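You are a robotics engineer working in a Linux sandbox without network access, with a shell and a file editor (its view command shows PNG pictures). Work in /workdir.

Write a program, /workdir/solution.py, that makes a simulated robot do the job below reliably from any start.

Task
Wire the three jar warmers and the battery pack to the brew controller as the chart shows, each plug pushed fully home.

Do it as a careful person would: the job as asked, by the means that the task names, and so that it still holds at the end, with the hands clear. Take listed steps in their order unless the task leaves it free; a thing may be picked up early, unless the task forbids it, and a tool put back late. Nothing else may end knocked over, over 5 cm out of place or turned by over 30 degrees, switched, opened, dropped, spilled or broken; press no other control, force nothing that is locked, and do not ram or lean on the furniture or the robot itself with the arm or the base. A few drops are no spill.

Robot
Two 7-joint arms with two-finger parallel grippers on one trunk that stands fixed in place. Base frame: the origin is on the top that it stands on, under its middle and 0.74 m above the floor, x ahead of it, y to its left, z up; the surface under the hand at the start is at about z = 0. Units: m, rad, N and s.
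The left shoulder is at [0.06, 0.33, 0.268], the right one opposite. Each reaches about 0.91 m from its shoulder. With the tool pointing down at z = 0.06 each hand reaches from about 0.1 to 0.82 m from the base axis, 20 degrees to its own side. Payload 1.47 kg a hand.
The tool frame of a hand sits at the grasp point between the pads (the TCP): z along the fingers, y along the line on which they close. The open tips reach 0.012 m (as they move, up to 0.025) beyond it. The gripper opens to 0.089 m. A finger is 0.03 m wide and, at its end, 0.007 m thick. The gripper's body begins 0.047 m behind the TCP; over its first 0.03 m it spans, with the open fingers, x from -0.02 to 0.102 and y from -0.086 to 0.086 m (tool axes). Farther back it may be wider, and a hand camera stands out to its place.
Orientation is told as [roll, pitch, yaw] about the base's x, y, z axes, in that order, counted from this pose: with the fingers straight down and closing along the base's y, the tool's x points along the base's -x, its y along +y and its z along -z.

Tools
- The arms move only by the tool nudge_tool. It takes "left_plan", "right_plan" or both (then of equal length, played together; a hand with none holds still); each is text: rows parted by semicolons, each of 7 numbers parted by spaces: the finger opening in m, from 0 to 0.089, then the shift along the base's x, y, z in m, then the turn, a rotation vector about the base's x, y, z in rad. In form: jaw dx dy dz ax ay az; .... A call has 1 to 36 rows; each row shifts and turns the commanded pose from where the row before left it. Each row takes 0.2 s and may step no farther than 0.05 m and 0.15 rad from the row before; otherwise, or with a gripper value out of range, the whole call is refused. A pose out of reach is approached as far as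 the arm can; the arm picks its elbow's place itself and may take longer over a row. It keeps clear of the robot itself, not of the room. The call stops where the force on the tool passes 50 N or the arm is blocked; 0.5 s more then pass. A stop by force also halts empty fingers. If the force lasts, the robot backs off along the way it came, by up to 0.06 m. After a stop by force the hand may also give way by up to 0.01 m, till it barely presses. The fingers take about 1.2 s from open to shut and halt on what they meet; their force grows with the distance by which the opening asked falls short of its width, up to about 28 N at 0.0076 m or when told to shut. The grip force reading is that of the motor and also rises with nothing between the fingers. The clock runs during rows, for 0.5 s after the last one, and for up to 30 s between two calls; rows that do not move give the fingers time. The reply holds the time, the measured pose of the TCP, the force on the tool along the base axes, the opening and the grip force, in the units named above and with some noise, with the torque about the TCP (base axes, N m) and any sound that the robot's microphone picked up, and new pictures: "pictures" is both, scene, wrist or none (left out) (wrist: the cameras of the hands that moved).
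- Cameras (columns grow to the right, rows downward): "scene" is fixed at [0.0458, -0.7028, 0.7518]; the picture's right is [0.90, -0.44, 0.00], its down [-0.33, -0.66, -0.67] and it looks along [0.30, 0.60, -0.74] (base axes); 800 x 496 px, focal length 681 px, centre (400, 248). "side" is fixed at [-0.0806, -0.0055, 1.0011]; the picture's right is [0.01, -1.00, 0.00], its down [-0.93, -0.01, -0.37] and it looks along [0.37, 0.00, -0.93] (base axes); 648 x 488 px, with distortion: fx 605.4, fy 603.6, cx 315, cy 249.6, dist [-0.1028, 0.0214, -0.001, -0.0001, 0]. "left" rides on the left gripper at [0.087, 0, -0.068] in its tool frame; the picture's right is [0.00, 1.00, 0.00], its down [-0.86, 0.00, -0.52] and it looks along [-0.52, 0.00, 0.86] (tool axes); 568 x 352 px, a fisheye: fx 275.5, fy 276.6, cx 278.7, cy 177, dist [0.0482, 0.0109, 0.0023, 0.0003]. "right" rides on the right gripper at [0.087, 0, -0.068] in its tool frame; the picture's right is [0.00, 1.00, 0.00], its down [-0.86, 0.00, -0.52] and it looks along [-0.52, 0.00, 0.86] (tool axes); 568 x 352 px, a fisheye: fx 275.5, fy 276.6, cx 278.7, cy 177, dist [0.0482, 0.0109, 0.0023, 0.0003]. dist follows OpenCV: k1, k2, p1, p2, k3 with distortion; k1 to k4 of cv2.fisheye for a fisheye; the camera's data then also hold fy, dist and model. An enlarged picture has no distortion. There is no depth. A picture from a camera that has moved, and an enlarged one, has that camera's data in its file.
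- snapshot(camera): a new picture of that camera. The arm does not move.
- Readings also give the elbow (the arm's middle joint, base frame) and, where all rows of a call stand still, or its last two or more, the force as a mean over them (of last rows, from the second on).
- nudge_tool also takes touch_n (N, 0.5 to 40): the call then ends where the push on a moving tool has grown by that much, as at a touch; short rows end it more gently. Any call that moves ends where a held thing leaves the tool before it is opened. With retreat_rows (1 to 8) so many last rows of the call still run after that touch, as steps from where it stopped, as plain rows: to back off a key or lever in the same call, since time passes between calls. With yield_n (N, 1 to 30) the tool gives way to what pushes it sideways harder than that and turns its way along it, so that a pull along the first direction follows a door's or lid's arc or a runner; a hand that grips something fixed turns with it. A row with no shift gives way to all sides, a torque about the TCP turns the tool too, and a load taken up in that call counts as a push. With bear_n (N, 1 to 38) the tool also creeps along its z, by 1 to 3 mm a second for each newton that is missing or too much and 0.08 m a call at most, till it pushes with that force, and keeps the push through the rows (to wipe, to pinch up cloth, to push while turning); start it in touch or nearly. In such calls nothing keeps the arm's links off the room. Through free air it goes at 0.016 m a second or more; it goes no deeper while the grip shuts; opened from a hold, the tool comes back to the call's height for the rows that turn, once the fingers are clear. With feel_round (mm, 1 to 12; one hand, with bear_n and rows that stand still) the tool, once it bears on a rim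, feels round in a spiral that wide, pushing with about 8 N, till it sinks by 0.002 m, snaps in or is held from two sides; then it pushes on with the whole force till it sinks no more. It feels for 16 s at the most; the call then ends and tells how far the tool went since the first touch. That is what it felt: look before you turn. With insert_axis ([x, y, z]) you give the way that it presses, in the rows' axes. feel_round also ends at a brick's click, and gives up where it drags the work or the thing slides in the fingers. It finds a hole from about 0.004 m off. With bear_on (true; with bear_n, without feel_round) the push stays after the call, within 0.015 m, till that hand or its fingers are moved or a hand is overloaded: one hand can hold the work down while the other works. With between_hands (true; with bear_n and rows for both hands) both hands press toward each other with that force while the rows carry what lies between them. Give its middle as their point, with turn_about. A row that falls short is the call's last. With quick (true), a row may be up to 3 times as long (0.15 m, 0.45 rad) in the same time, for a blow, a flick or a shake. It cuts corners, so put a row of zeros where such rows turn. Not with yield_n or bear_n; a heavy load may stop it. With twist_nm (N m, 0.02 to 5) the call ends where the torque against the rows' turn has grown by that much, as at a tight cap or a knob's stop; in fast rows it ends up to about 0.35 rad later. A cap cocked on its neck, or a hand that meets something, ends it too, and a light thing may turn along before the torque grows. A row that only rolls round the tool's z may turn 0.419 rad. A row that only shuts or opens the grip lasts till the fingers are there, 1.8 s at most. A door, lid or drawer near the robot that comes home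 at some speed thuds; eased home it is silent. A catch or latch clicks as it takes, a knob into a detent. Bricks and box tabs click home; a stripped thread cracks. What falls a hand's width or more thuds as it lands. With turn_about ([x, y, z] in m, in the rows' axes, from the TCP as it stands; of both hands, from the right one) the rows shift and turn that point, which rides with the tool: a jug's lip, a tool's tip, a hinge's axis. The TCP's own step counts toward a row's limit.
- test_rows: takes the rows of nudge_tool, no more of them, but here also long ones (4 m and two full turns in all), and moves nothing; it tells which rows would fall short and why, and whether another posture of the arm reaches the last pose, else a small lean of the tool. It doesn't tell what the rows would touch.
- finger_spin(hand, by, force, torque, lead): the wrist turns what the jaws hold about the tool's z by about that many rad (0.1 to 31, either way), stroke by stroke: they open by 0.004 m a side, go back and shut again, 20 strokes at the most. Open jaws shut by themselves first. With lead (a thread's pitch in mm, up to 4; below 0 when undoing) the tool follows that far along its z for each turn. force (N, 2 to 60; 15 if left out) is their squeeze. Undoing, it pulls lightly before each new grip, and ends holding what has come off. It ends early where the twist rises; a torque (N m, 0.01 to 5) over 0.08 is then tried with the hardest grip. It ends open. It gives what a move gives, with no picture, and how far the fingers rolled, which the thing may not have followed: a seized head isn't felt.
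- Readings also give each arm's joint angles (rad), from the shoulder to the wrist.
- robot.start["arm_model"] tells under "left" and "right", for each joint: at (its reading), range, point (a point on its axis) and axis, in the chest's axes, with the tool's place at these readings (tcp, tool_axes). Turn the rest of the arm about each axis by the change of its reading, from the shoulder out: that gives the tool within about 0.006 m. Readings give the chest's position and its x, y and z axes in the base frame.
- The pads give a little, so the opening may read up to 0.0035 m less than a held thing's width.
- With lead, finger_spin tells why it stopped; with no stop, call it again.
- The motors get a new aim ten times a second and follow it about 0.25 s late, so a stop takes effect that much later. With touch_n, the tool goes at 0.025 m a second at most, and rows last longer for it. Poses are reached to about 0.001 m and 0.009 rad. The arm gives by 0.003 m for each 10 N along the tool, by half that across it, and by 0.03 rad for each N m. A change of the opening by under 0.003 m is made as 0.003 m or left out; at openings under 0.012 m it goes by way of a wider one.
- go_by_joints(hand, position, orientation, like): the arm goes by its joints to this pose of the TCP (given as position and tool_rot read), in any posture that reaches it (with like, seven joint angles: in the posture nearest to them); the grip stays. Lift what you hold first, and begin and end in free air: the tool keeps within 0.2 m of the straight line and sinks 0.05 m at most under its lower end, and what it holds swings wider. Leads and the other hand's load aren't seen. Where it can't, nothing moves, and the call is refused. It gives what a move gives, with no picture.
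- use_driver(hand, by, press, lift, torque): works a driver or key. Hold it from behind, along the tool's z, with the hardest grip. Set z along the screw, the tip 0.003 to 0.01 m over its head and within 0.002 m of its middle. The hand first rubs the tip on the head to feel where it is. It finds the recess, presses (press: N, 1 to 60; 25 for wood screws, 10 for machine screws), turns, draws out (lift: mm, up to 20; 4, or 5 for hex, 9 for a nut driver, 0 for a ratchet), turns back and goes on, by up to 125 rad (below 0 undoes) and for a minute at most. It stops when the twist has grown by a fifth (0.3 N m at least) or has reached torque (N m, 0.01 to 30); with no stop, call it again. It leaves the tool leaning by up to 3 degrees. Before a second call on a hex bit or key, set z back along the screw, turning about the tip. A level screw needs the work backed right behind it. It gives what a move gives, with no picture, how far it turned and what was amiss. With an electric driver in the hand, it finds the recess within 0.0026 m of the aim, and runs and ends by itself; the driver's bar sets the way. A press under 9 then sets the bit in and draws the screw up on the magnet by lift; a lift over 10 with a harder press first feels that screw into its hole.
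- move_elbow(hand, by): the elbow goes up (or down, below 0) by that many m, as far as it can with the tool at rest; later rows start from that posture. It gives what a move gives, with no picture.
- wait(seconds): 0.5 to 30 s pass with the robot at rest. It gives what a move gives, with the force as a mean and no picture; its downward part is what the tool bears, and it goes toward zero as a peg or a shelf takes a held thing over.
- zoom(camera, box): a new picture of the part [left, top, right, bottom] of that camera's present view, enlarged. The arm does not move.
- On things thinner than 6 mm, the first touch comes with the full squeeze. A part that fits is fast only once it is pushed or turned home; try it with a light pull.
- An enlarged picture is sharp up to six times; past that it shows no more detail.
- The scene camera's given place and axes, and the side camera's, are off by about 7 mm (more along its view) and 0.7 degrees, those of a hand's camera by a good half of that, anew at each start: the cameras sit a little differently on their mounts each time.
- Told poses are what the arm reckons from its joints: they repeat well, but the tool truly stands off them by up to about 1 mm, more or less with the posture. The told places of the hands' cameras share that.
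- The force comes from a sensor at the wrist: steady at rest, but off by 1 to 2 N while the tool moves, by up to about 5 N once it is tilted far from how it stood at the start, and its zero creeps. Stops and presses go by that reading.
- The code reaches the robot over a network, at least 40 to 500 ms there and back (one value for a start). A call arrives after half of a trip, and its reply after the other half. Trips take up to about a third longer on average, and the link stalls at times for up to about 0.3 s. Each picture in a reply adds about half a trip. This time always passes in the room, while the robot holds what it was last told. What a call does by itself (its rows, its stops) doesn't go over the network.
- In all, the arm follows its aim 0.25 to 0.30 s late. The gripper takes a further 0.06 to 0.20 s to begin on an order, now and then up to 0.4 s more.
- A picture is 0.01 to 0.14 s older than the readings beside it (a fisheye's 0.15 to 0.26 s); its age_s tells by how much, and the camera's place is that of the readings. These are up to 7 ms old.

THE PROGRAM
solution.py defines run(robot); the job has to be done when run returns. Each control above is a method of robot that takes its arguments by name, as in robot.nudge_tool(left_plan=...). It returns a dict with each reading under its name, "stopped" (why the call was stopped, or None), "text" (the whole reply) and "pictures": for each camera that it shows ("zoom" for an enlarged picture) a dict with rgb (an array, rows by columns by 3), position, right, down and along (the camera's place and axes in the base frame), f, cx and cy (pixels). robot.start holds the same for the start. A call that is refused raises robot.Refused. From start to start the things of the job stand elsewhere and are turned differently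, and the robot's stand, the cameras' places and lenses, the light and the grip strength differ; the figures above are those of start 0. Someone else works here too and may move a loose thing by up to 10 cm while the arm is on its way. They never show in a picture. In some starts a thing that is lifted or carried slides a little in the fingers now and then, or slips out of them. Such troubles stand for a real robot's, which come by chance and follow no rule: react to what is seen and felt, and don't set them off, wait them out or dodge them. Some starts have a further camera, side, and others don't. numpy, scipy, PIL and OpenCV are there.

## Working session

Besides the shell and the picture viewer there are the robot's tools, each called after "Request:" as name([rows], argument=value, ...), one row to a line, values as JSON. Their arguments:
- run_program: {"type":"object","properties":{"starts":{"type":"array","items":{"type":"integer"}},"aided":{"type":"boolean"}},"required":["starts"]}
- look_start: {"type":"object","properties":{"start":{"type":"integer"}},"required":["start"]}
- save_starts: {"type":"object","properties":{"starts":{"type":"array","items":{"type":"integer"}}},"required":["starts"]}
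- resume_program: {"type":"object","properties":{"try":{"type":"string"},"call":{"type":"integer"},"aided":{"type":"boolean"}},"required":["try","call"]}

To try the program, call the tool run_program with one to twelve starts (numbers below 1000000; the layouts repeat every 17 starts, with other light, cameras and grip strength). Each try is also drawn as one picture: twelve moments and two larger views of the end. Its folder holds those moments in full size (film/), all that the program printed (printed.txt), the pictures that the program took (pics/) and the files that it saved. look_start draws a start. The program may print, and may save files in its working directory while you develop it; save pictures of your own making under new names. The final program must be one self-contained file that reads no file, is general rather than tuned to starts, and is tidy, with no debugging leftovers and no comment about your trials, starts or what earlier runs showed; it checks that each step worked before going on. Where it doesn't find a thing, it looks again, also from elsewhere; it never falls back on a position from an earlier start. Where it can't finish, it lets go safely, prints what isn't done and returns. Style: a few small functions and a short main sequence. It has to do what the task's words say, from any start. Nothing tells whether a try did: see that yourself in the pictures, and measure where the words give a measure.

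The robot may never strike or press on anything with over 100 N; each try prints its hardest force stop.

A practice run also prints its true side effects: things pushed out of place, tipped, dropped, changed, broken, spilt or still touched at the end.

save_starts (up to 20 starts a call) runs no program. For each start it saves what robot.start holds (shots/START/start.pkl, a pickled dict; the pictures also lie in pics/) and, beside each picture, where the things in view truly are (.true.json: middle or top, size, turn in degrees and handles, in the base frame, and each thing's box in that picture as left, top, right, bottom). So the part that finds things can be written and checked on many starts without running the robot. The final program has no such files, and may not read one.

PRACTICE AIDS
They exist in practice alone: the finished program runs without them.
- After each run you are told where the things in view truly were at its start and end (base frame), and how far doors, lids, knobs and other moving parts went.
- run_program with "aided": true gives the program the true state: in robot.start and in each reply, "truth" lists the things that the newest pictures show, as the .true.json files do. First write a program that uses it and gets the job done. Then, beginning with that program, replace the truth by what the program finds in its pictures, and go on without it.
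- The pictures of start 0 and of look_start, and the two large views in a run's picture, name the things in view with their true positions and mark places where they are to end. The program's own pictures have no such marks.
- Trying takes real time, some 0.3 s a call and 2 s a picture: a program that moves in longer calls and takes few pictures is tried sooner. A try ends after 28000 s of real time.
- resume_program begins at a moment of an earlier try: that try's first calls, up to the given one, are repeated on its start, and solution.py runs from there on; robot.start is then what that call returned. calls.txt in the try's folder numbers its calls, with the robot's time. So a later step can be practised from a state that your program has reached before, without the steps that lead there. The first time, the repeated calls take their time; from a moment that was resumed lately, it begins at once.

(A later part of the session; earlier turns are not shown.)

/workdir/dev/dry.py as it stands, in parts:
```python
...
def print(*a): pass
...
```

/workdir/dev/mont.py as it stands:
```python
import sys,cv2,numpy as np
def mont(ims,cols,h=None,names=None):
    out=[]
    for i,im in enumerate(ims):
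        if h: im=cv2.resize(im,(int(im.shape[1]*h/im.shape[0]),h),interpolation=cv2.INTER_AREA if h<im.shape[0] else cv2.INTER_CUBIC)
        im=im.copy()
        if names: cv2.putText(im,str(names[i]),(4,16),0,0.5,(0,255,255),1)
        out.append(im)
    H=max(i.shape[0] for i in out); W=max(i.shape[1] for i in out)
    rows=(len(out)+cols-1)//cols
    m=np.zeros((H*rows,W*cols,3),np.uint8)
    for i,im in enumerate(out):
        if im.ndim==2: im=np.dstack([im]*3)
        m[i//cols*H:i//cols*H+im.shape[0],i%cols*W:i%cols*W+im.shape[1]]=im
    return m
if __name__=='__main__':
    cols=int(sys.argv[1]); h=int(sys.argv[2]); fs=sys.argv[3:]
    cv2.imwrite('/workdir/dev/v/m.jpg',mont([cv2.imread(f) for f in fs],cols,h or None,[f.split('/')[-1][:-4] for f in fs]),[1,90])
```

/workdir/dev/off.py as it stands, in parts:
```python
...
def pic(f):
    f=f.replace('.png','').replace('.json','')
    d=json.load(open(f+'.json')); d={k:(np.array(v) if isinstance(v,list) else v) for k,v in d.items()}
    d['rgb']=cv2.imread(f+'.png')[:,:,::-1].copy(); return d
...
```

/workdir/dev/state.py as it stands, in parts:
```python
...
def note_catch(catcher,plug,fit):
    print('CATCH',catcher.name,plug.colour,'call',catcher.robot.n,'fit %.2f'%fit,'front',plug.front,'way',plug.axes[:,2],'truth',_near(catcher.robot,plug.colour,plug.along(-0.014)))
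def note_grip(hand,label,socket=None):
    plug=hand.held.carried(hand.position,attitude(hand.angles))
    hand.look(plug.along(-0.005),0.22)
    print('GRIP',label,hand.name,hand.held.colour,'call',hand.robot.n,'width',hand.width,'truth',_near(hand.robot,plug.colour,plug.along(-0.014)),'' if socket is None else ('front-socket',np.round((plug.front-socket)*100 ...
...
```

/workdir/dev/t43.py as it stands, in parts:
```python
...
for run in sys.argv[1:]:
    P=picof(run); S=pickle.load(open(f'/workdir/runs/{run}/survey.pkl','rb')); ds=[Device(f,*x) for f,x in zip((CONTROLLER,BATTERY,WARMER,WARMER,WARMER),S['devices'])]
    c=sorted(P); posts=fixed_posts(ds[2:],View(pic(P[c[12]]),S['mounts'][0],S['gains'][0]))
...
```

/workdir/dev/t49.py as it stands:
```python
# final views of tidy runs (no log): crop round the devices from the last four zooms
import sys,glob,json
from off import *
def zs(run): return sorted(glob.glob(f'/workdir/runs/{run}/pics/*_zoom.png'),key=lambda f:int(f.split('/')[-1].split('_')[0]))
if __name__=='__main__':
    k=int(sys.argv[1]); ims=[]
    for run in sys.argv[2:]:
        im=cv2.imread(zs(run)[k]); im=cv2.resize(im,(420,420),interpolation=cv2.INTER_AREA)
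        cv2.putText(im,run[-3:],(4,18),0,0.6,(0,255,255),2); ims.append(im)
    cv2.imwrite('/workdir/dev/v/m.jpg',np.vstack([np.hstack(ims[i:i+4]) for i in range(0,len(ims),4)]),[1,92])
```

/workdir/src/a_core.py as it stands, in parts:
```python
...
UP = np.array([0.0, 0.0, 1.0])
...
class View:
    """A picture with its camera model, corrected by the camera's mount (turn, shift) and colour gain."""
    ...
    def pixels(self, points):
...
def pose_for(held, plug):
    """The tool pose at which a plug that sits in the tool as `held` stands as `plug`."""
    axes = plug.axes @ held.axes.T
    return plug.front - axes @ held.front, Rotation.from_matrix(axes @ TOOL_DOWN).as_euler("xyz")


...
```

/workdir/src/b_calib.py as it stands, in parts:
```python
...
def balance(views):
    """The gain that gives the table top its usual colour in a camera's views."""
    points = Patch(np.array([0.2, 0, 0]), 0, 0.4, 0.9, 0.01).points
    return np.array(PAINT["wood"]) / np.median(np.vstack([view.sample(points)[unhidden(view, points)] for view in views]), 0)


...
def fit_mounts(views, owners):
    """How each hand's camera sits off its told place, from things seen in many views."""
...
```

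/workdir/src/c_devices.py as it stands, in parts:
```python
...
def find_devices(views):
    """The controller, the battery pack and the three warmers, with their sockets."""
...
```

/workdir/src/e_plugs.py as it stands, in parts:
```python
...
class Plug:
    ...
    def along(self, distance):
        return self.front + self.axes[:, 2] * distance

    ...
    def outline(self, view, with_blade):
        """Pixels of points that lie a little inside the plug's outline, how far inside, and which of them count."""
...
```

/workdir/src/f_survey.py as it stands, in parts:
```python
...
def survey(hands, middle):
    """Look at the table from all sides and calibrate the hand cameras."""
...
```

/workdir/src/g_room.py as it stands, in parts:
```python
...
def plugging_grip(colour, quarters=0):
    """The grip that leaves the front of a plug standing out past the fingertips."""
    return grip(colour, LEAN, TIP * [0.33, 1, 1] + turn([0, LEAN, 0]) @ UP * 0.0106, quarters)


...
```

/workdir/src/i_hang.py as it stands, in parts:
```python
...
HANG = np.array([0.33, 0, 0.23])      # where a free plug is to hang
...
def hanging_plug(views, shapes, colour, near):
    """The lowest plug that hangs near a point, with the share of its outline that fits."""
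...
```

View /workdir/dev/v/m.jpg

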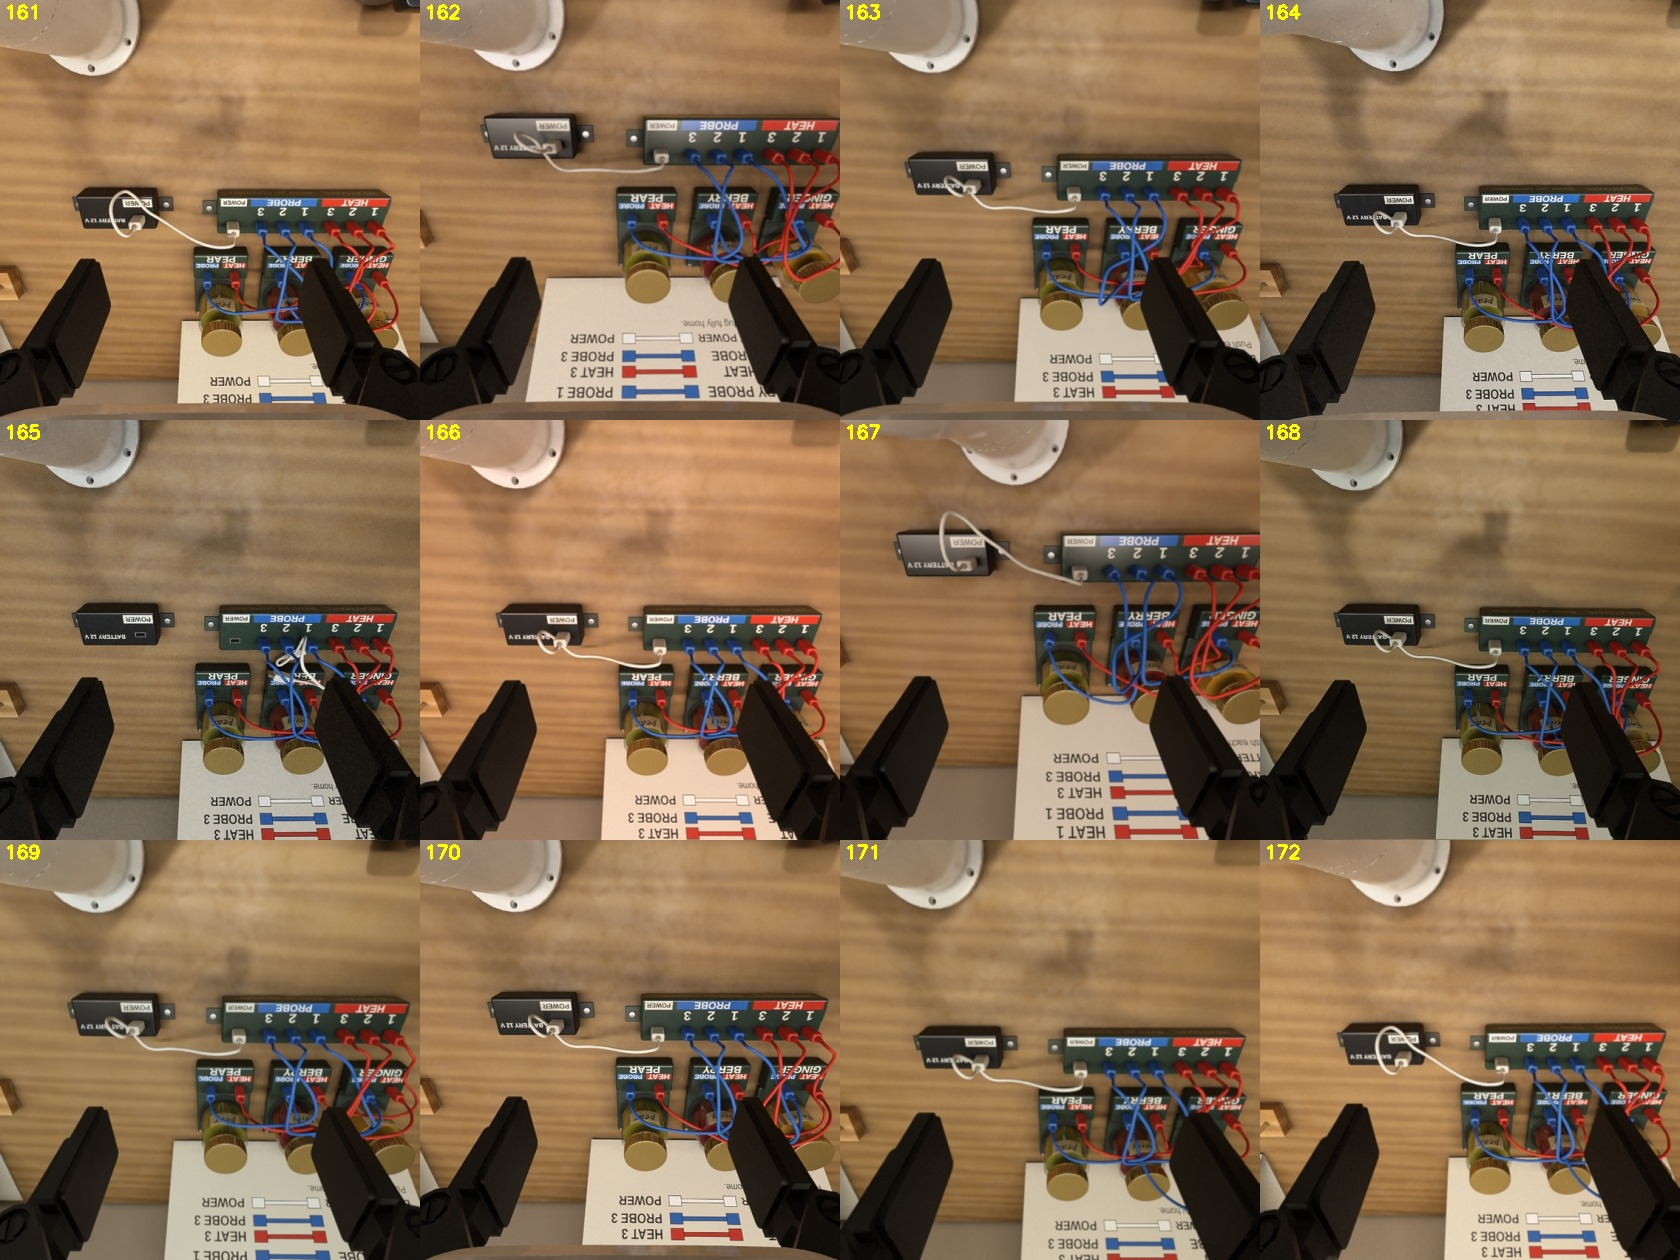

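```bash
cd /workdir/dev; cat state.py; cat > t50.py <<'E'
# offline: survey + hanging fits of a tidy run.  python t50.py RUN COLOUR firstcall lastcall
import sys,glob,json,os,pickle
from off import *
from t49 import zs
def load(run):
    calls=[int(l.split()[0]) for l in open(f'/workdir/runs/{run}/calls.txt') if 'zoom' in l]
    F=dict(zip(calls,zs(run))); p=f'/workdir/runs/{run}/survey.pkl'
    if not os.path.exists(p):
        views=[View(pic(F[c])) for c in calls[:12]]; owners=np.arange(12)%2
        mounts=fit_mounts(views,owners); gains=[balance(views[k::2]) for k in (0,1)]
        ds=find_devices([View(v.picture,mounts[k],gains[k]) for v,k in zip(views,owners)])
        pickle.dump(dict(mounts=list(mounts),gains=gains,devices=[(d.origin,d.facing,d.sockets) for d in ds]),open(p,'wb'))
    return F,pickle.load(open(p,'rb'))
if __name__=='__main__':
    run,colour,a,b=sys.argv[1],sys.argv[2],int(sys.argv[3]),int(sys.argv[4])
    F,S=load(run); cs=[c for c in F if a<=c<=b]; n=3 if colour=='white' else 2; ims=[]
    for i in range(0,len(cs)-2*n+1,2*n):
        g=cs[i:i+2*n]; P=[pic(F[c]) for c in g]; k=0 if P[0]['position'][1]<0 else 1
        V=[View(p,S['mounts'][k],S['gains'][k]) for p in P]; backs,views=V[:n],V[n:]
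        shapes=list(map(changed,views,backs[::-1])); plug,fit=hanging_plug(views,shapes,colour,HANG+UP*0.014)
        side=1-2*k; grips=[plugging_grip(colour,q) for q in range(4) if colour!='white' or q%2==0]
        held=min(grips,key=lambda o:abs(pose_for(o,plug)[1][2]-0.35*side)); pos,ang=pose_for(held,plug)
        print(g[-1],'LR'[k],'fit %.2f'%fit,plug.front,'tilt',np.degrees(np.arccos(-plug.axes[2,2])).round(),'pose',pos,ang)
        for v in views:
            im=np.clip(v.rgb,0,255).astype(np.uint8).copy(); at,ins=plug.outline(v,colour=='white')
            for p in at[np.isfinite(ins)]: cv2.circle(im,tuple(np.round(p).astype(int).tolist()),1,(0,255,0),-1)
            c=np.clip(np.round(v.pixels(plug.along(-0.02))).astype(int),110,im.shape[0]-110); im=im[c[1]-110:c[1]+110,c[0]-110:c[0]+110].copy()
            cv2.putText(im,str(g[-1]),(4,18),0,0.6,(255,255,0),2); ims.append(im[...,::-1])
    while len(ims)%6: ims.append(ims[0]*0)
    cv2.imwrite('/workdir/dev/v/m.jpg',np.vstack([np.hstack(ims[i:i+6]) for i in range(0,len(ims),6)]),[1,92])
E
python t50.py 038_start165 white 776 1055; awk '{printf "%s:%s ",$1,$2}' ../runs/038_start165/calls.txt | tr ' ' '\n' | sed -n '843,968p' | tr '\n' ' '
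```

```text
# ======== dev state helpers
def restore(robot, folder):
    S=_pk.load(open(f'/workdir/runs/{folder}/survey.pkl','rb'))
    if 'left' not in robot.start.get('pictures',{}) or 'right' not in robot.start['pictures']:
        robot.start=dict(robot.wait(seconds=0.5)); robot.start['pictures']={n:robot.snapshot(camera=n)['pictures'][n] for n in ('left','right')}
    hands=[Hand(robot,'left'),Hand(robot,'right')]
    hands[0].other,hands[1].other=hands[::-1]
    for h,m,g in zip(hands,S['mounts'],S['gains']): h.mount,h.gain=m,g
    ds=[Device(f,*d) for f,d in zip((CONTROLLER,BATTERY,WARMER,WARMER,WARMER),S['devices'])]
    return hands,ds,S
def keep(name,obj): _pk.dump(obj,open(name+'.pkl','wb'))
def truth(robot,colour):
    return [(t['centre'],t.get('yaw'),t.get('tilt')) for t in getattr(robot,'truth',[]) if t['name']==colour+' plug' and t['centre'][2]>0.012]
_N=[0]
def _near(robot,colour,point):
    T=truth(robot,colour)
    if not T: return None
    c=min(T,key=lambda t:np.linalg.norm(np.array(t[0])-point))
    return np.round((np.array(c[0])-point)*1000,1).tolist(),c[1:]
def note_catch(catcher,plug,fit):
    print('CATCH',catcher.name,plug.colour,'call',catcher.robot.n,'fit %.2f'%fit,'front',plug.front,'way',plug.axes[:,2],'truth',_near(catcher.robot,plug.colour,plug.along(-0.014)))
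def note_grip(hand,label,socket=None):
    plug=hand.held.carried(hand.position,attitude(hand.angles))
    hand.look(plug.along(-0.005),0.22)
    print('GRIP',label,hand.name,hand.held.colour,'call',hand.robot.n,'width',hand.width,'truth',_near(hand.robot,plug.colour,plug.along(-0.014)),'' if socket is None else ('front-socket',np.round((plug.front-socket)*1000,1).tolist()))
def dev_wires(ds):
    controller,battery,*warmers=ds
    warmers=sorted(warmers,key=lambda w:-w.origin[1])
    wires=[Wire(f'{"LMR"[k]}-{c}{n}',c,(w.sockets[c,0],controller.sockets[c,n]),controller.facing) for k,(w,n) in enumerate(zip(warmers,(2,1,3))) for c in('red','blue')]
    return wires+[Wire('power','white',(controller.sockets['white',0],battery.sockets['white',0]),controller.facing)]
788 L fit 0.63 [ 0.3659 -0.0105  0.2531] tilt 20.0 pose [ 0.3603 -0.0158  0.2873] [-0.223  -0.4258  2.0166]
803 L fit 0.73 [0.3564 0.0353 0.2529] tilt 17.0 pose [0.3346 0.0366 0.2803] [ 0.1583 -1.0127 -0.299 ]
828 R fit 0.67 [0.364  0.0076 0.2563] tilt 25.0 pose [0.3516 0.0162 0.2879] [ 0.4621 -0.5046 -1.9321]
843 R fit 0.63 [ 0.3547 -0.0351  0.2493] tilt 28.0 pose [ 0.3319 -0.0304  0.2754] [-0.6827 -0.8273  0.8927]
980 L fit 0.64 [ 0.3529 -0.0544  0.273 ] tilt 41.0 pose [ 0.3547 -0.085   0.2897] [ 1.0753 -1.2082  0.4023]
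1005 L fit 0.61 [ 0.357  -0.0547  0.2715] tilt 33.0 pose [ 0.3529 -0.0827  0.2921] [ 0.4584 -1.2522  0.8841]
1030 L fit 0.74 [ 0.352  -0.0486  0.271 ] tilt 45.0 pose [ 0.3482 -0.0796  0.2866] [ 1.2364 -1.0827  0.0025]
1055 L fit 0.74 [ 0.3525 -0.0494  0.2705] tilt 46.0 pose [ 0.3493 -0.0806  0.2861] [ 1.2447 -1.0773  0.0141]
843:1901.1 844:1911.9 845:1913.8 846:1915.2 847:1921.2 848:1924.9 849:1926.5 850:1929.9 851:1931.3 852:1933.4 853:1934.9 854:1936.7 855:1952.9 856:1954.6 857:1955.7 858:1956.9 859:1958.0 860:1959.1 861:1960.2 862:1961.3 863:1962.4 864:1963.5 865:1964.3 866:1965.2 867:1966.1 868:1967.0 869:1967.9 870:1968.8 871:1969.6 872:1970.5 873:1972.0 874:1974.7 875:1982.1 876:1982.3 877:1989.8 878:1990.8 879:1998.8 880:2002.0 881:2003.9 882:2005.8 883:2007.5 884:2010.3 885:2011.8 886:2013.9 887:2015.4 888:2017.6 889:2018.7 890:2019.8 891:2020.9 892:2022.0 893:2023.1 894:2024.2 895:2025.1 896:2026.0 897:2026.8 898:2027.7 899:2030.4 900:2032.1 901:2036.8 902:2038.3 903:2039.8 904:2042.0 905:2043.5 906:2046.4 907:2048.7 908:2051.3 909:2052.3 910:2053.4 911:2054.5 912:2055.6 913:2056.7 914:2057.6 915:2058.5 916:2059.3 917:2060.2 918:2062.9 919:2064.6 920:2068.8 921:2070.2 922:2071.7 923:2073.7 924:2075.2 925:2077.9 926:2080.2 927:2083.1 928:2084.2 929:2085.3 930:2086.4 931:2087.5 932:2088.6 933:2089.7 934:2090.7 935:2091.8 936:2092.9 937:2094.0 938:2095.1 939:2096.2 940:2097.1 941:2097.9 942:2098.8 943:2099.7 944:2100.6 945:2101.4 946:2104.1 947:2105.8 948:2110.1 949:2115.6 950:2117.1 951:2120.2 952:2122.9 953:2124.5 954:2124.7 955:2129.9 956:2131.1 957:2138.8 958:2141.4 959:2144.1 960:2145.6 961:2149.3 962:2159.9 963:2169.6 964:2173.5 965:2178.4 966:2186.8 967:2187.9 968:2188.1 
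```

View /workdir/dev/v/m.jpg

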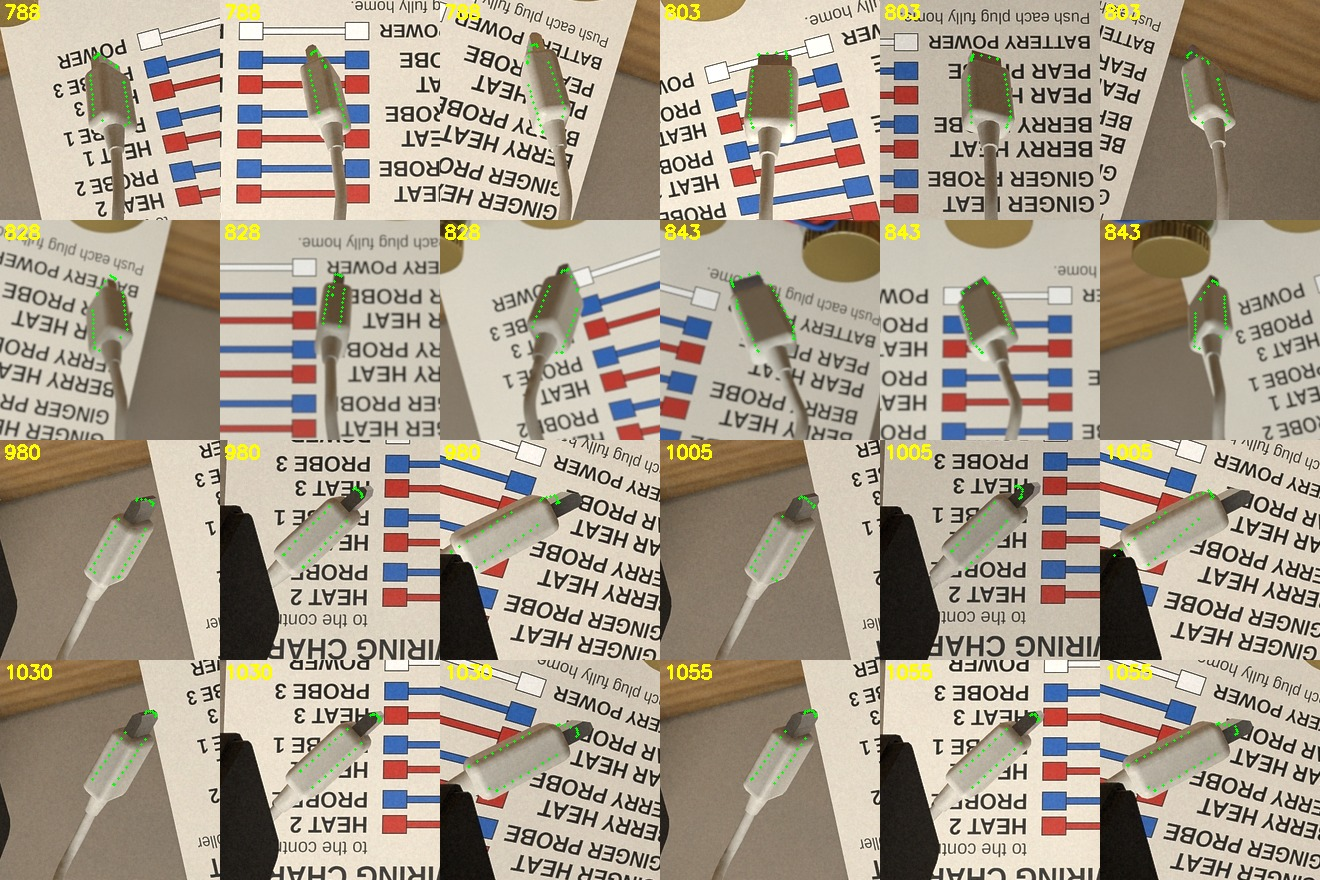

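```bash
cd /workdir/dev; sed -i "s/k=0 if P\[0\]\['position'\]\[1\]<0 else 1/k=0 if P[0]['position'][1]>0 else 1/" t50.py; python t50.py 038_start165 white 776 1055; grep -a -A60 'WIRE power' ../runs/036_start144/log.txt | grep -av '^  \[' | cut -c1-200 | head -5;  grep -a -A400 'WIRE power' ../runs/036_start144/log.txt | grep -av '^  \[' | cut -c1-170 | tail -42
```

```text
788 R fit 0.86 [ 0.3646 -0.017   0.2567] tilt 18.0 pose [0.3527 0.0015 0.2839] [ 0.2662 -1.0032 -1.4004]
803 R fit 0.90 [0.3582 0.0286 0.2563] tilt 20.0 pose [0.3354 0.0301 0.2829] [ 0.2882 -1.0269 -0.4899]
828 L fit 0.88 [0.3657 0.0142 0.2511] tilt 26.0 pose [ 0.3502 -0.0019  0.2781] [-0.6304 -0.8148  1.8572]
843 L fit 0.89 [ 0.3562 -0.0299  0.2437] tilt 26.0 pose [ 0.3348 -0.0248  0.271 ] [-0.6185 -0.8002  0.8201]
980 R fit 0.84 [ 0.3455 -0.056   0.2804] tilt 56.0 pose [ 0.3536 -0.0886  0.2902] [ 1.6084 -1.0448  0.0321]
1005 R fit 0.86 [ 0.3465 -0.0533  0.2788] tilt 55.0 pose [ 0.3534 -0.0861  0.2892] [ 1.583  -1.0663  0.0231]
1030 R fit 0.90 [ 0.3462 -0.0524  0.278 ] tilt 52.0 pose [ 0.3514 -0.0849  0.2898] [ 1.4981 -1.1029  0.0592]
1055 R fit 0.86 [ 0.3468 -0.0528  0.2772] tilt 53.0 pose [ 0.3529 -0.0855  0.2883] [ 1.54   -1.0871  0.0434]
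WIRE power lead [('left', 0, 0), ('right', -180, 0)] picker right call 746
CATCH left white call 762 fit 0.88 front [0.3236 0.0064 0.2354] way [ 0.0575  0.0392 -0.9976] truth None
ANGLES [ 0.0516 -0.7887  0.0127]
GRIP caught left white call 766 width 0.0168 truth None 
CATCH right white call 788 fit 0.79 front [ 0.3687 -0.0142  0.251 ] way [ 0.3453 -0.0415 -0.9376] truth None
  felt [ 0.0014  0.0007 -0.0035] [ 0.023 -0.728 -0.017] True
  pushed [ 0.0015  0.0007 -0.0033] [-0.1  1.2  0.4] -0.019153360932321232 -0.7279999999999998 False
  pushed [ 0.0015  0.0008 -0.0033] [-0.9  2.2  4.6] -0.01804472481187951 -0.7279999999999998 False
  pushed [ 0.0014  0.0007 -0.0033] [-2.6  4.7 11.4] -0.020447584101808653 -0.7290000000000001 False
  pushed [ 0.0014  0.0007 -0.0034] [-2.8  4.6 14.8] -0.012615678530374035 -0.7320000000000002 False
  pushed [ 0.0017  0.0008 -0.0043] [-1.3  3.6 16.4] -0.006863536220847134 -0.7349999999999999 False
  pushed [ 0.001   0.0007 -0.0071] [ 0.1  0.9 14.5] -0.04333846313050764 -0.7370000000000001 True
  pushed [ 0.001   0.0008 -0.0074] [-2.3  3.2 18.8] -0.14387977511211247 -0.7389999999999999 True
  pushed [ 0.0012  0.0007 -0.0077] [-1.8  2.1 22.8] -0.14615557622923792 -0.7429999999999999 True
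  pushed [ 0.0012  0.0007 -0.0077] [-2.4  3.  25.1] -0.14934581050209086 -0.7429999999999999 True
  ran on 3.3920684983233667
  eased [ 0.0011  0.0008 -0.0077] [ 0.5 -2.   2.6] 0.018221494522616122
GRIP pressed left white call 862 width 0.0168 truth None ('front-socket', [1.1, 0.9, 1.3])
GRIP hover right white call 874 width 0.0172 truth None ('front-socket', [0.3, -0.1, 21.4])
  level [-0.0265  0.001  -0.0001]
  touched [-0.0001  0.0003 -0.0003]
  felt [-0.0006  0.0025 -0.0044] [ 0.014  -0.749  -3.1502] True
  pushed [-0.0009  0.0027 -0.0043] [-0.2 -0.9  0.6] -0.033870180368045545 -0.7310000000000001 False
  pushed [-0.0009  0.0027 -0.0043] [-1.4 -0.7  6.7] -0.02407843833433774 -0.7329999999999999 False
  pushed [-0.0009  0.0026 -0.0044] [-2.8  1.3 16.1] 0.020347954163047 -0.7379999999999998 False
  pushed [-0.0007  0.0027 -0.0066] [-2.  -0.1 14.9] 3.830479250227703e-05 -0.736 False
  pushed [-0.0004  0.0022 -0.0087] [-2.4  0.  17.3] 0.0380145343194524 -0.7350000000000001 True
  pushed [-0.0004  0.0023 -0.0087] [-2.3 -1.3 22.2] 0.05951675631328877 -0.736 True
  pushed [-0.0003  0.0022 -0.009 ] [-2.7  0.6 27.6] 0.1282456206304789 -0.736 True
  ran on 2.399765168763373
  eased [-0.0003  0.0022 -0.0089] [1.6 0.4 3.1] 0.06975614347600606
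GRIP pressed right white call 893 width 0.0168 truth None ('front-socket', [-0.3, 2.2, 0.1])
SEEN red [0.4166 0.0893 0.0267] [np.float64(1.0), np.float64(1.0), np.float64(1.0), np.float64(1.0)]
SEEN red [0.3197 0.0217 0.031 ] [np.float64(1.0), np.float64(1.0), np.float64(1.0), np.float64(1.0)]
SEEN blue [ 0.4149 -0.1919  0.0277] [np.float64(1.0), np.float64(1.0), np.float64(1.0), np.float64(1.0)]
SEEN blue [ 0.319  -0.1129  0.0312] [np.float64(1.0), np.float64(1.0), np.float64(1.0), np.float64(1.0)]
SEEN white [ 0.3188 -0.1531  0.0311] [np.float64(0.4), np.float64(1.0), np.float64(1.0), np.float64(1.0)]
SEEN white [ 0.307  -0.2901  0.0331] [np.float64(1.0), np.float64(0.4), np.float64(0.0), np.float64(1.0)]
SEEN red [ 0.4159 -0.0292  0.0272] [np.float64(1.0), np.float64(0.5), np.float64(1.0), np.float64(1.0)]
SEEN red [0.3199 0.0537 0.0309] [np.float64(1.0), np.float64(1.0), np.float64(1.0), np.float64(1.0)]
SEEN red [ 0.4151 -0.1477  0.0277] [np.float64(1.0), np.float64(1.0), np.float64(0.6), np.float64(1.0)]
SEEN red [ 0.3195 -0.0105  0.0311] [np.float64(1.0), np.float64(1.0), np.float64(1.0), np.float64(1.0)]
SEEN blue [ 0.4155 -0.0735  0.0274] [np.float64(1.0), np.float64(1.0), np.float64(0.0), np.float64(1.0)]
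SEEN blue [ 0.3193 -0.0486  0.0311] [np.float64(1.0), np.float64(1.0), np.float64(1.0), np.float64(1.0)]
SEEN blue [0.4162 0.0452 0.0271] [np.float64(1.0), np.float64(0.9), np.float64(1.0), np.float64(0.8)]
SEEN blue [ 0.3192 -0.0808  0.0311] [np.float64(1.0), np.float64(1.0), np.float64(1.0), np.float64(1.0)]
All seven leads are plugged in.
```

View /workdir/dev/v/m.jpg

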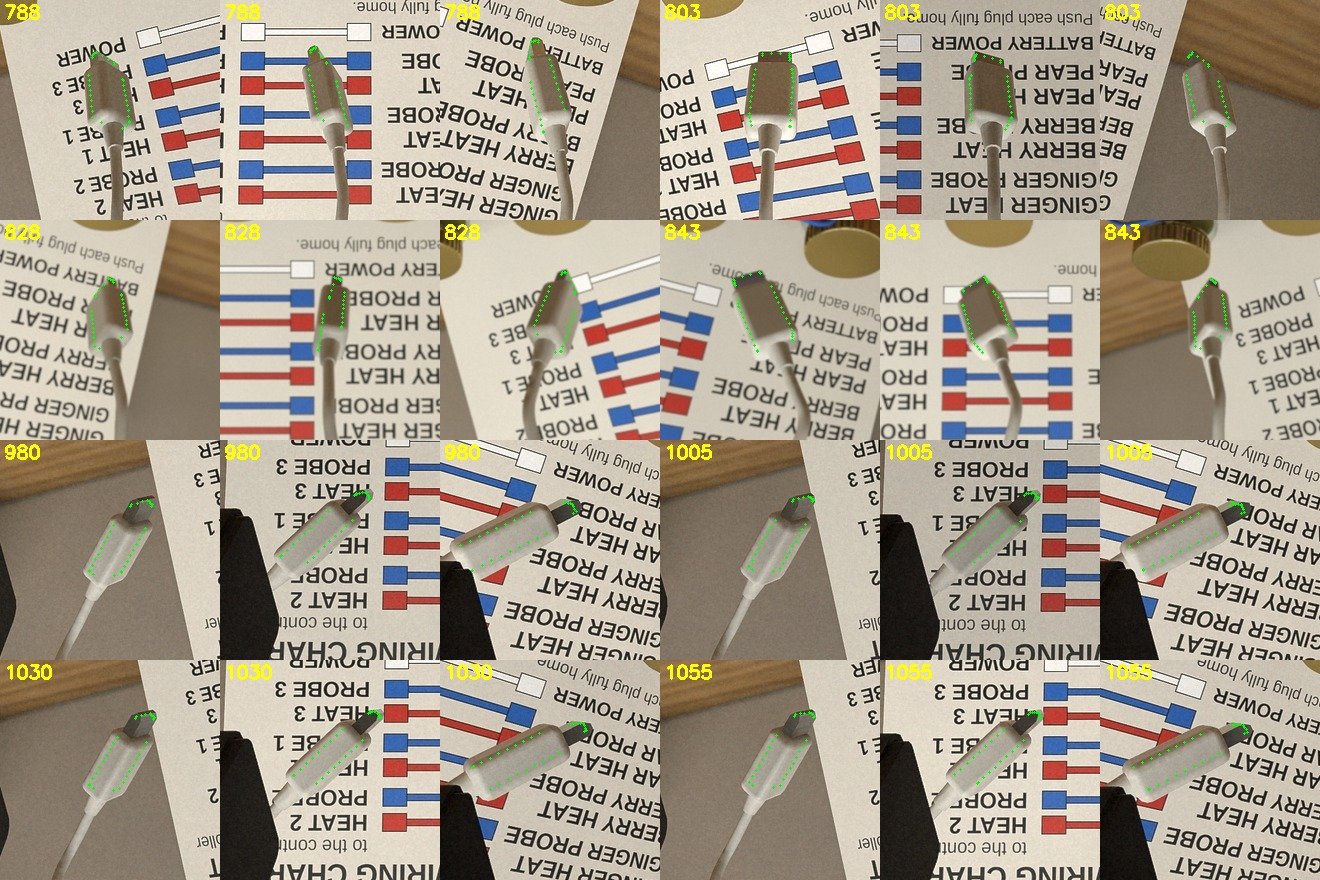

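```bash
cd /workdir/dev; cat t45.py; python t45.py 036 | grep -i 'white\|power' | head -30; python t45.py 037 | grep -i 'white\|power' | head -24; awk '{printf "%s:%s:%s ",$1,$2,substr($4,1,1)}' ../runs/038_start167/calls.txt | tr ' ' '\n' | sed -n '560,730p' | tr '\n' ' '
```

```text
import sys,re,glob
import numpy as np
def nums(s): return [float(x) for x in re.findall(r'-?\d+\.\d*(?:e[-+]?\d+)?',s)]
for d in sorted(glob.glob('/workdir/runs/'+sys.argv[1]+'*')):
    out=[]
    for l in open(d+'/log.txt'):
        if l.startswith('GRIP hover'): w=l.split(); name=w[2][0]+w[3][0]; P=[]
        elif l.startswith('  level'): lev=nums(l)[2]*1000
        elif l.startswith('  pushed'): v=nums(l); P.append((v[2]*1000,v[5],'True' in l))
        elif l.startswith('  ran on'): ran=float(l.split()[-1])
        elif l.startswith('  eased'): e=float(l.split()[-1]); z=nums(l)[2]*1000
        elif l.startswith(('GRIP pressed','GRIP jammed')):
            s=[i for i,p in enumerate(P) if p[2]]
            fb=P[s[0]-1][1] if s and s[0] else np.nan; fa=P[s[0]][1] if s else np.nan
            out.append(f"{name}{'' if 'pressed' in l else '!'} {lev-z:.1f}/{ran:.1f}/{fb:.0f}>{fa:.0f}")
    print(d[-3:],' | '.join(out))
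560:1395.7:n 561:1397.5:n 562:1399.0:n 563:1402.1:n 564:1403.3:n 565:1404.5:n 566:1405.8:n 567:1407.0:n 568:1408.2:n 569:1409.4:n 570:1410.6:n 571:1411.8:n 572:1413.0:n 573:1414.2:n 574:1415.2:n 575:1416.2:n 576:1417.2:n 577:1418.2:n 578:1419.2:n 579:1420.2:n 580:1421.2:n 581:1422.2:n 582:1423.8:n 583:1426.6:n 584:1431.2:n 585:1433.6:n 586:1439.5:n 587:1439.8:t 588:1447.8:n 589:1449.1:g 590:1457.2:n 591:1460.0:n 592:1462.0:n 593:1464.7:n 594:1466.6:n 595:1470.3:n 596:1471.9:n 597:1474.1:n 598:1475.7:n 599:1478.2:n 600:1479.3:n 601:1480.6:n 602:1481.8:n 603:1483.0:n 604:1484.2:n 605:1485.4:n 606:1486.5:n 607:1487.6:n 608:1488.5:n 609:1489.6:n 610:1490.5:n 611:1491.7:n 612:1492.7:n 613:1493.6:n 614:1494.8:n 615:1497.6:n 616:1500.6:n 617:1506.7:n 618:1507.0:t 619:1512.0:n 620:1513.6:g 621:1516.5:n 622:1516.7:z 623:1517.4:z 624:1520.7:n 625:1521.0:t 626:1523.8:n 627:1524.1:z 628:1526.2:n 629:1527.9:n 630:1529.7:n 631:1531.3:n 632:1533.7:n 633:1538.7:n 634:1543.8:n 635:1551.8:n 636:1553.0:n 637:1553.3:z 638:1556.6:n 639:1556.9:z 640:1559.8:n 641:1565.7:n 642:1566.7:n 643:1567.0:z 644:1570.3:n 645:1570.6:z 646:1576.5:n 647:1578.5:n 648:1580.3:n 649:1582.2:n 650:1587.0:n 651:1592.8:n 652:1599.0:n 653:1603.9:n 654:1605.5:n 655:1608.7:n 656:1613.7:n 657:1617.3:n 658:1617.5:z 659:1620.9:n 660:1621.1:z 661:1624.1:n 662:1629.9:n 663:1630.9:n 664:1631.2:z 665:1634.5:n 666:1634.8:z 667:1641.7:n 668:1643.7:n 669:1645.5:n 670:1649.4:n 671:1653.2:n 672:1655.0:n 673:1658.8:n 674:1660.4:n 675:1662.6:n 676:1664.2:n 677:1667.5:n 678:1668.6:n 679:1669.8:n 680:1671.0:n 681:1672.2:n 682:1673.5:n 683:1674.7:n 684:1675.6:n 685:1676.6:n 686:1677.6:n 687:1678.6:n 688:1679.6:n 689:1680.8:n 690:1683.6:n 691:1691.1:n 692:1691.3:t 693:1699.1:n 694:1700.3:g 695:1708.3:n 696:1712.1:n 697:1713.9:n 698:1718.7:n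 699:1720.5:n 700:1725.4:n 701:1727.2:n 702:1732.0:n 703:1733.9:n 704:1738.7:n 705:1740.5:n 706:1745.4:n 707:1747.2:n 708:1752.0:n 709:1753.8:n 710:1758.7:n 711:1760.5:n 712:1762.5:n 713:1764.3:n 714:1768.0:n 715:1769.6:n 716:1771.9:n 717:1773.4:n 718:1776.3:n 719:1777.5:n 720:1778.7:n 721:1779.9:n 722:1781.1:n 723:1782.3:n 724:1783.5:n 725:1784.6:n 726:1785.8:n 727:1787.0:n 728:1788.2:n 729:1789.4:n 730:1790.4:n 
```

```bash
cd /workdir/dev; for p in 036 037; do python t45.py $p | while read l; do echo "${l:0:3} $(echo "$l" | tr '|' '\n' | grep '[lr]w' | sed 's/^[0-9]* //' | tr '\n' '|')"; done; done; grep -a -A3 'GRIP hover right white' ../runs/036_*/log.txt | grep -a level | cut -c13-80
```

```text
144 lw 8.6/3.4/16>14 |rw 8.8/2.4/15>17|
145 lw 8.7/inf/nan>0 |rw! 7.6/0.6/nan>nan |rw 8.8/1.8/17>20|
146 lw 9.1/4.2/16>11 |rw 8.6/4.1/23>17|
147 lw 8.8/4.2/18>14 |rw 8.6/3.4/12>13|
150 lw 9.1/3.7/21>18 |rw 8.8/1.3/17>22 |
152 lw 8.9/3.7/14>11 |rw 8.7/1.6/7>11|
153 lw 9.1/4.4/10>10 |rw 8.5/3.1/25>21|
156 lw 9.2/4.3/24>18 |rw 9.0/3.2/13>14|
157 lw 8.4/4.3/21>14 |rw 8.9/1.7/13>16|
158 lw 9.0/3.7/17>11 |rw 8.7/2.5/16>18|
159 lw 9.4/4.4/17>12 |rw 8.4/4.0/14>12|
160 lw 9.1/3.9/23>19 |rw 9.2/2.9/16>16|
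144 lw 9.2/4.1/11>9 |rw! 8.2/0.9/18>24 |rw! 7.0/0.0/nan>nan |rw! 10.9/1.0/25>29 |rw! 7.5/0.7/23>29 |rw 8.6/1.9/20>24|
145 lw 9.0/4.0/12>9 |rw 8.4/2.2/10>14|
146 lw 8.7/3.9/18>13 |rw 8.7/2.2/18>24|
147 lw 8.8/3.3/24>21 |rw 9.0/inf/nan>1|
150 lw 9.1/3.8/20>16 |rw 9.1/4.1/8>9 |
152 lw 8.7/1.8/27>25 |rw 8.9/2.1/9>14|
153 lw 9.2/4.7/22>16 |rw 8.7/3.9/8>8|
156 lw 8.8/3.3/17>15 |rw 9.3/3.2/13>9|
157 
158 lw 8.9/4.3/15>10 |rw 9.0/2.6/16>15|
159 lw 9.1/4.5/17>11 |lw 8.9/4.0/17>12|
160 lw 8.8/3.9/24>18 |rw 8.9/4.1/19>12|
start144/log.txt-  level [-0.0265  0.001  -0.0001]
start145/log.txt-  level [-0.027  -0.0003 -0.0005]
start145/log.txt-  level [-0.0268  0.0011 -0.0003]
start146/log.txt-  level [-0.0262 -0.0003 -0.0006]
start147/log.txt-  level [-0.0268 -0.0003 -0.0007]
start150/log.txt-  level [-0.026  0.     0.001]
start152/log.txt-  level [-0.0267 -0.0003 -0.0001]
start153/log.txt-  level [-0.0269  0.0004 -0.0012]
start156/log.txt-  level [-0.0265 -0.0008 -0.0003]
start157/log.txt-  level [-0.0261 -0.     -0.0032]
start158/log.txt-  level [-0.0262 -0.0001 -0.0008]
start159/log.txt-  level [-0.0265 -0.0004 -0.0005]
start160/log.txt-  level [-0.0264  0.0004  0.0007]
```

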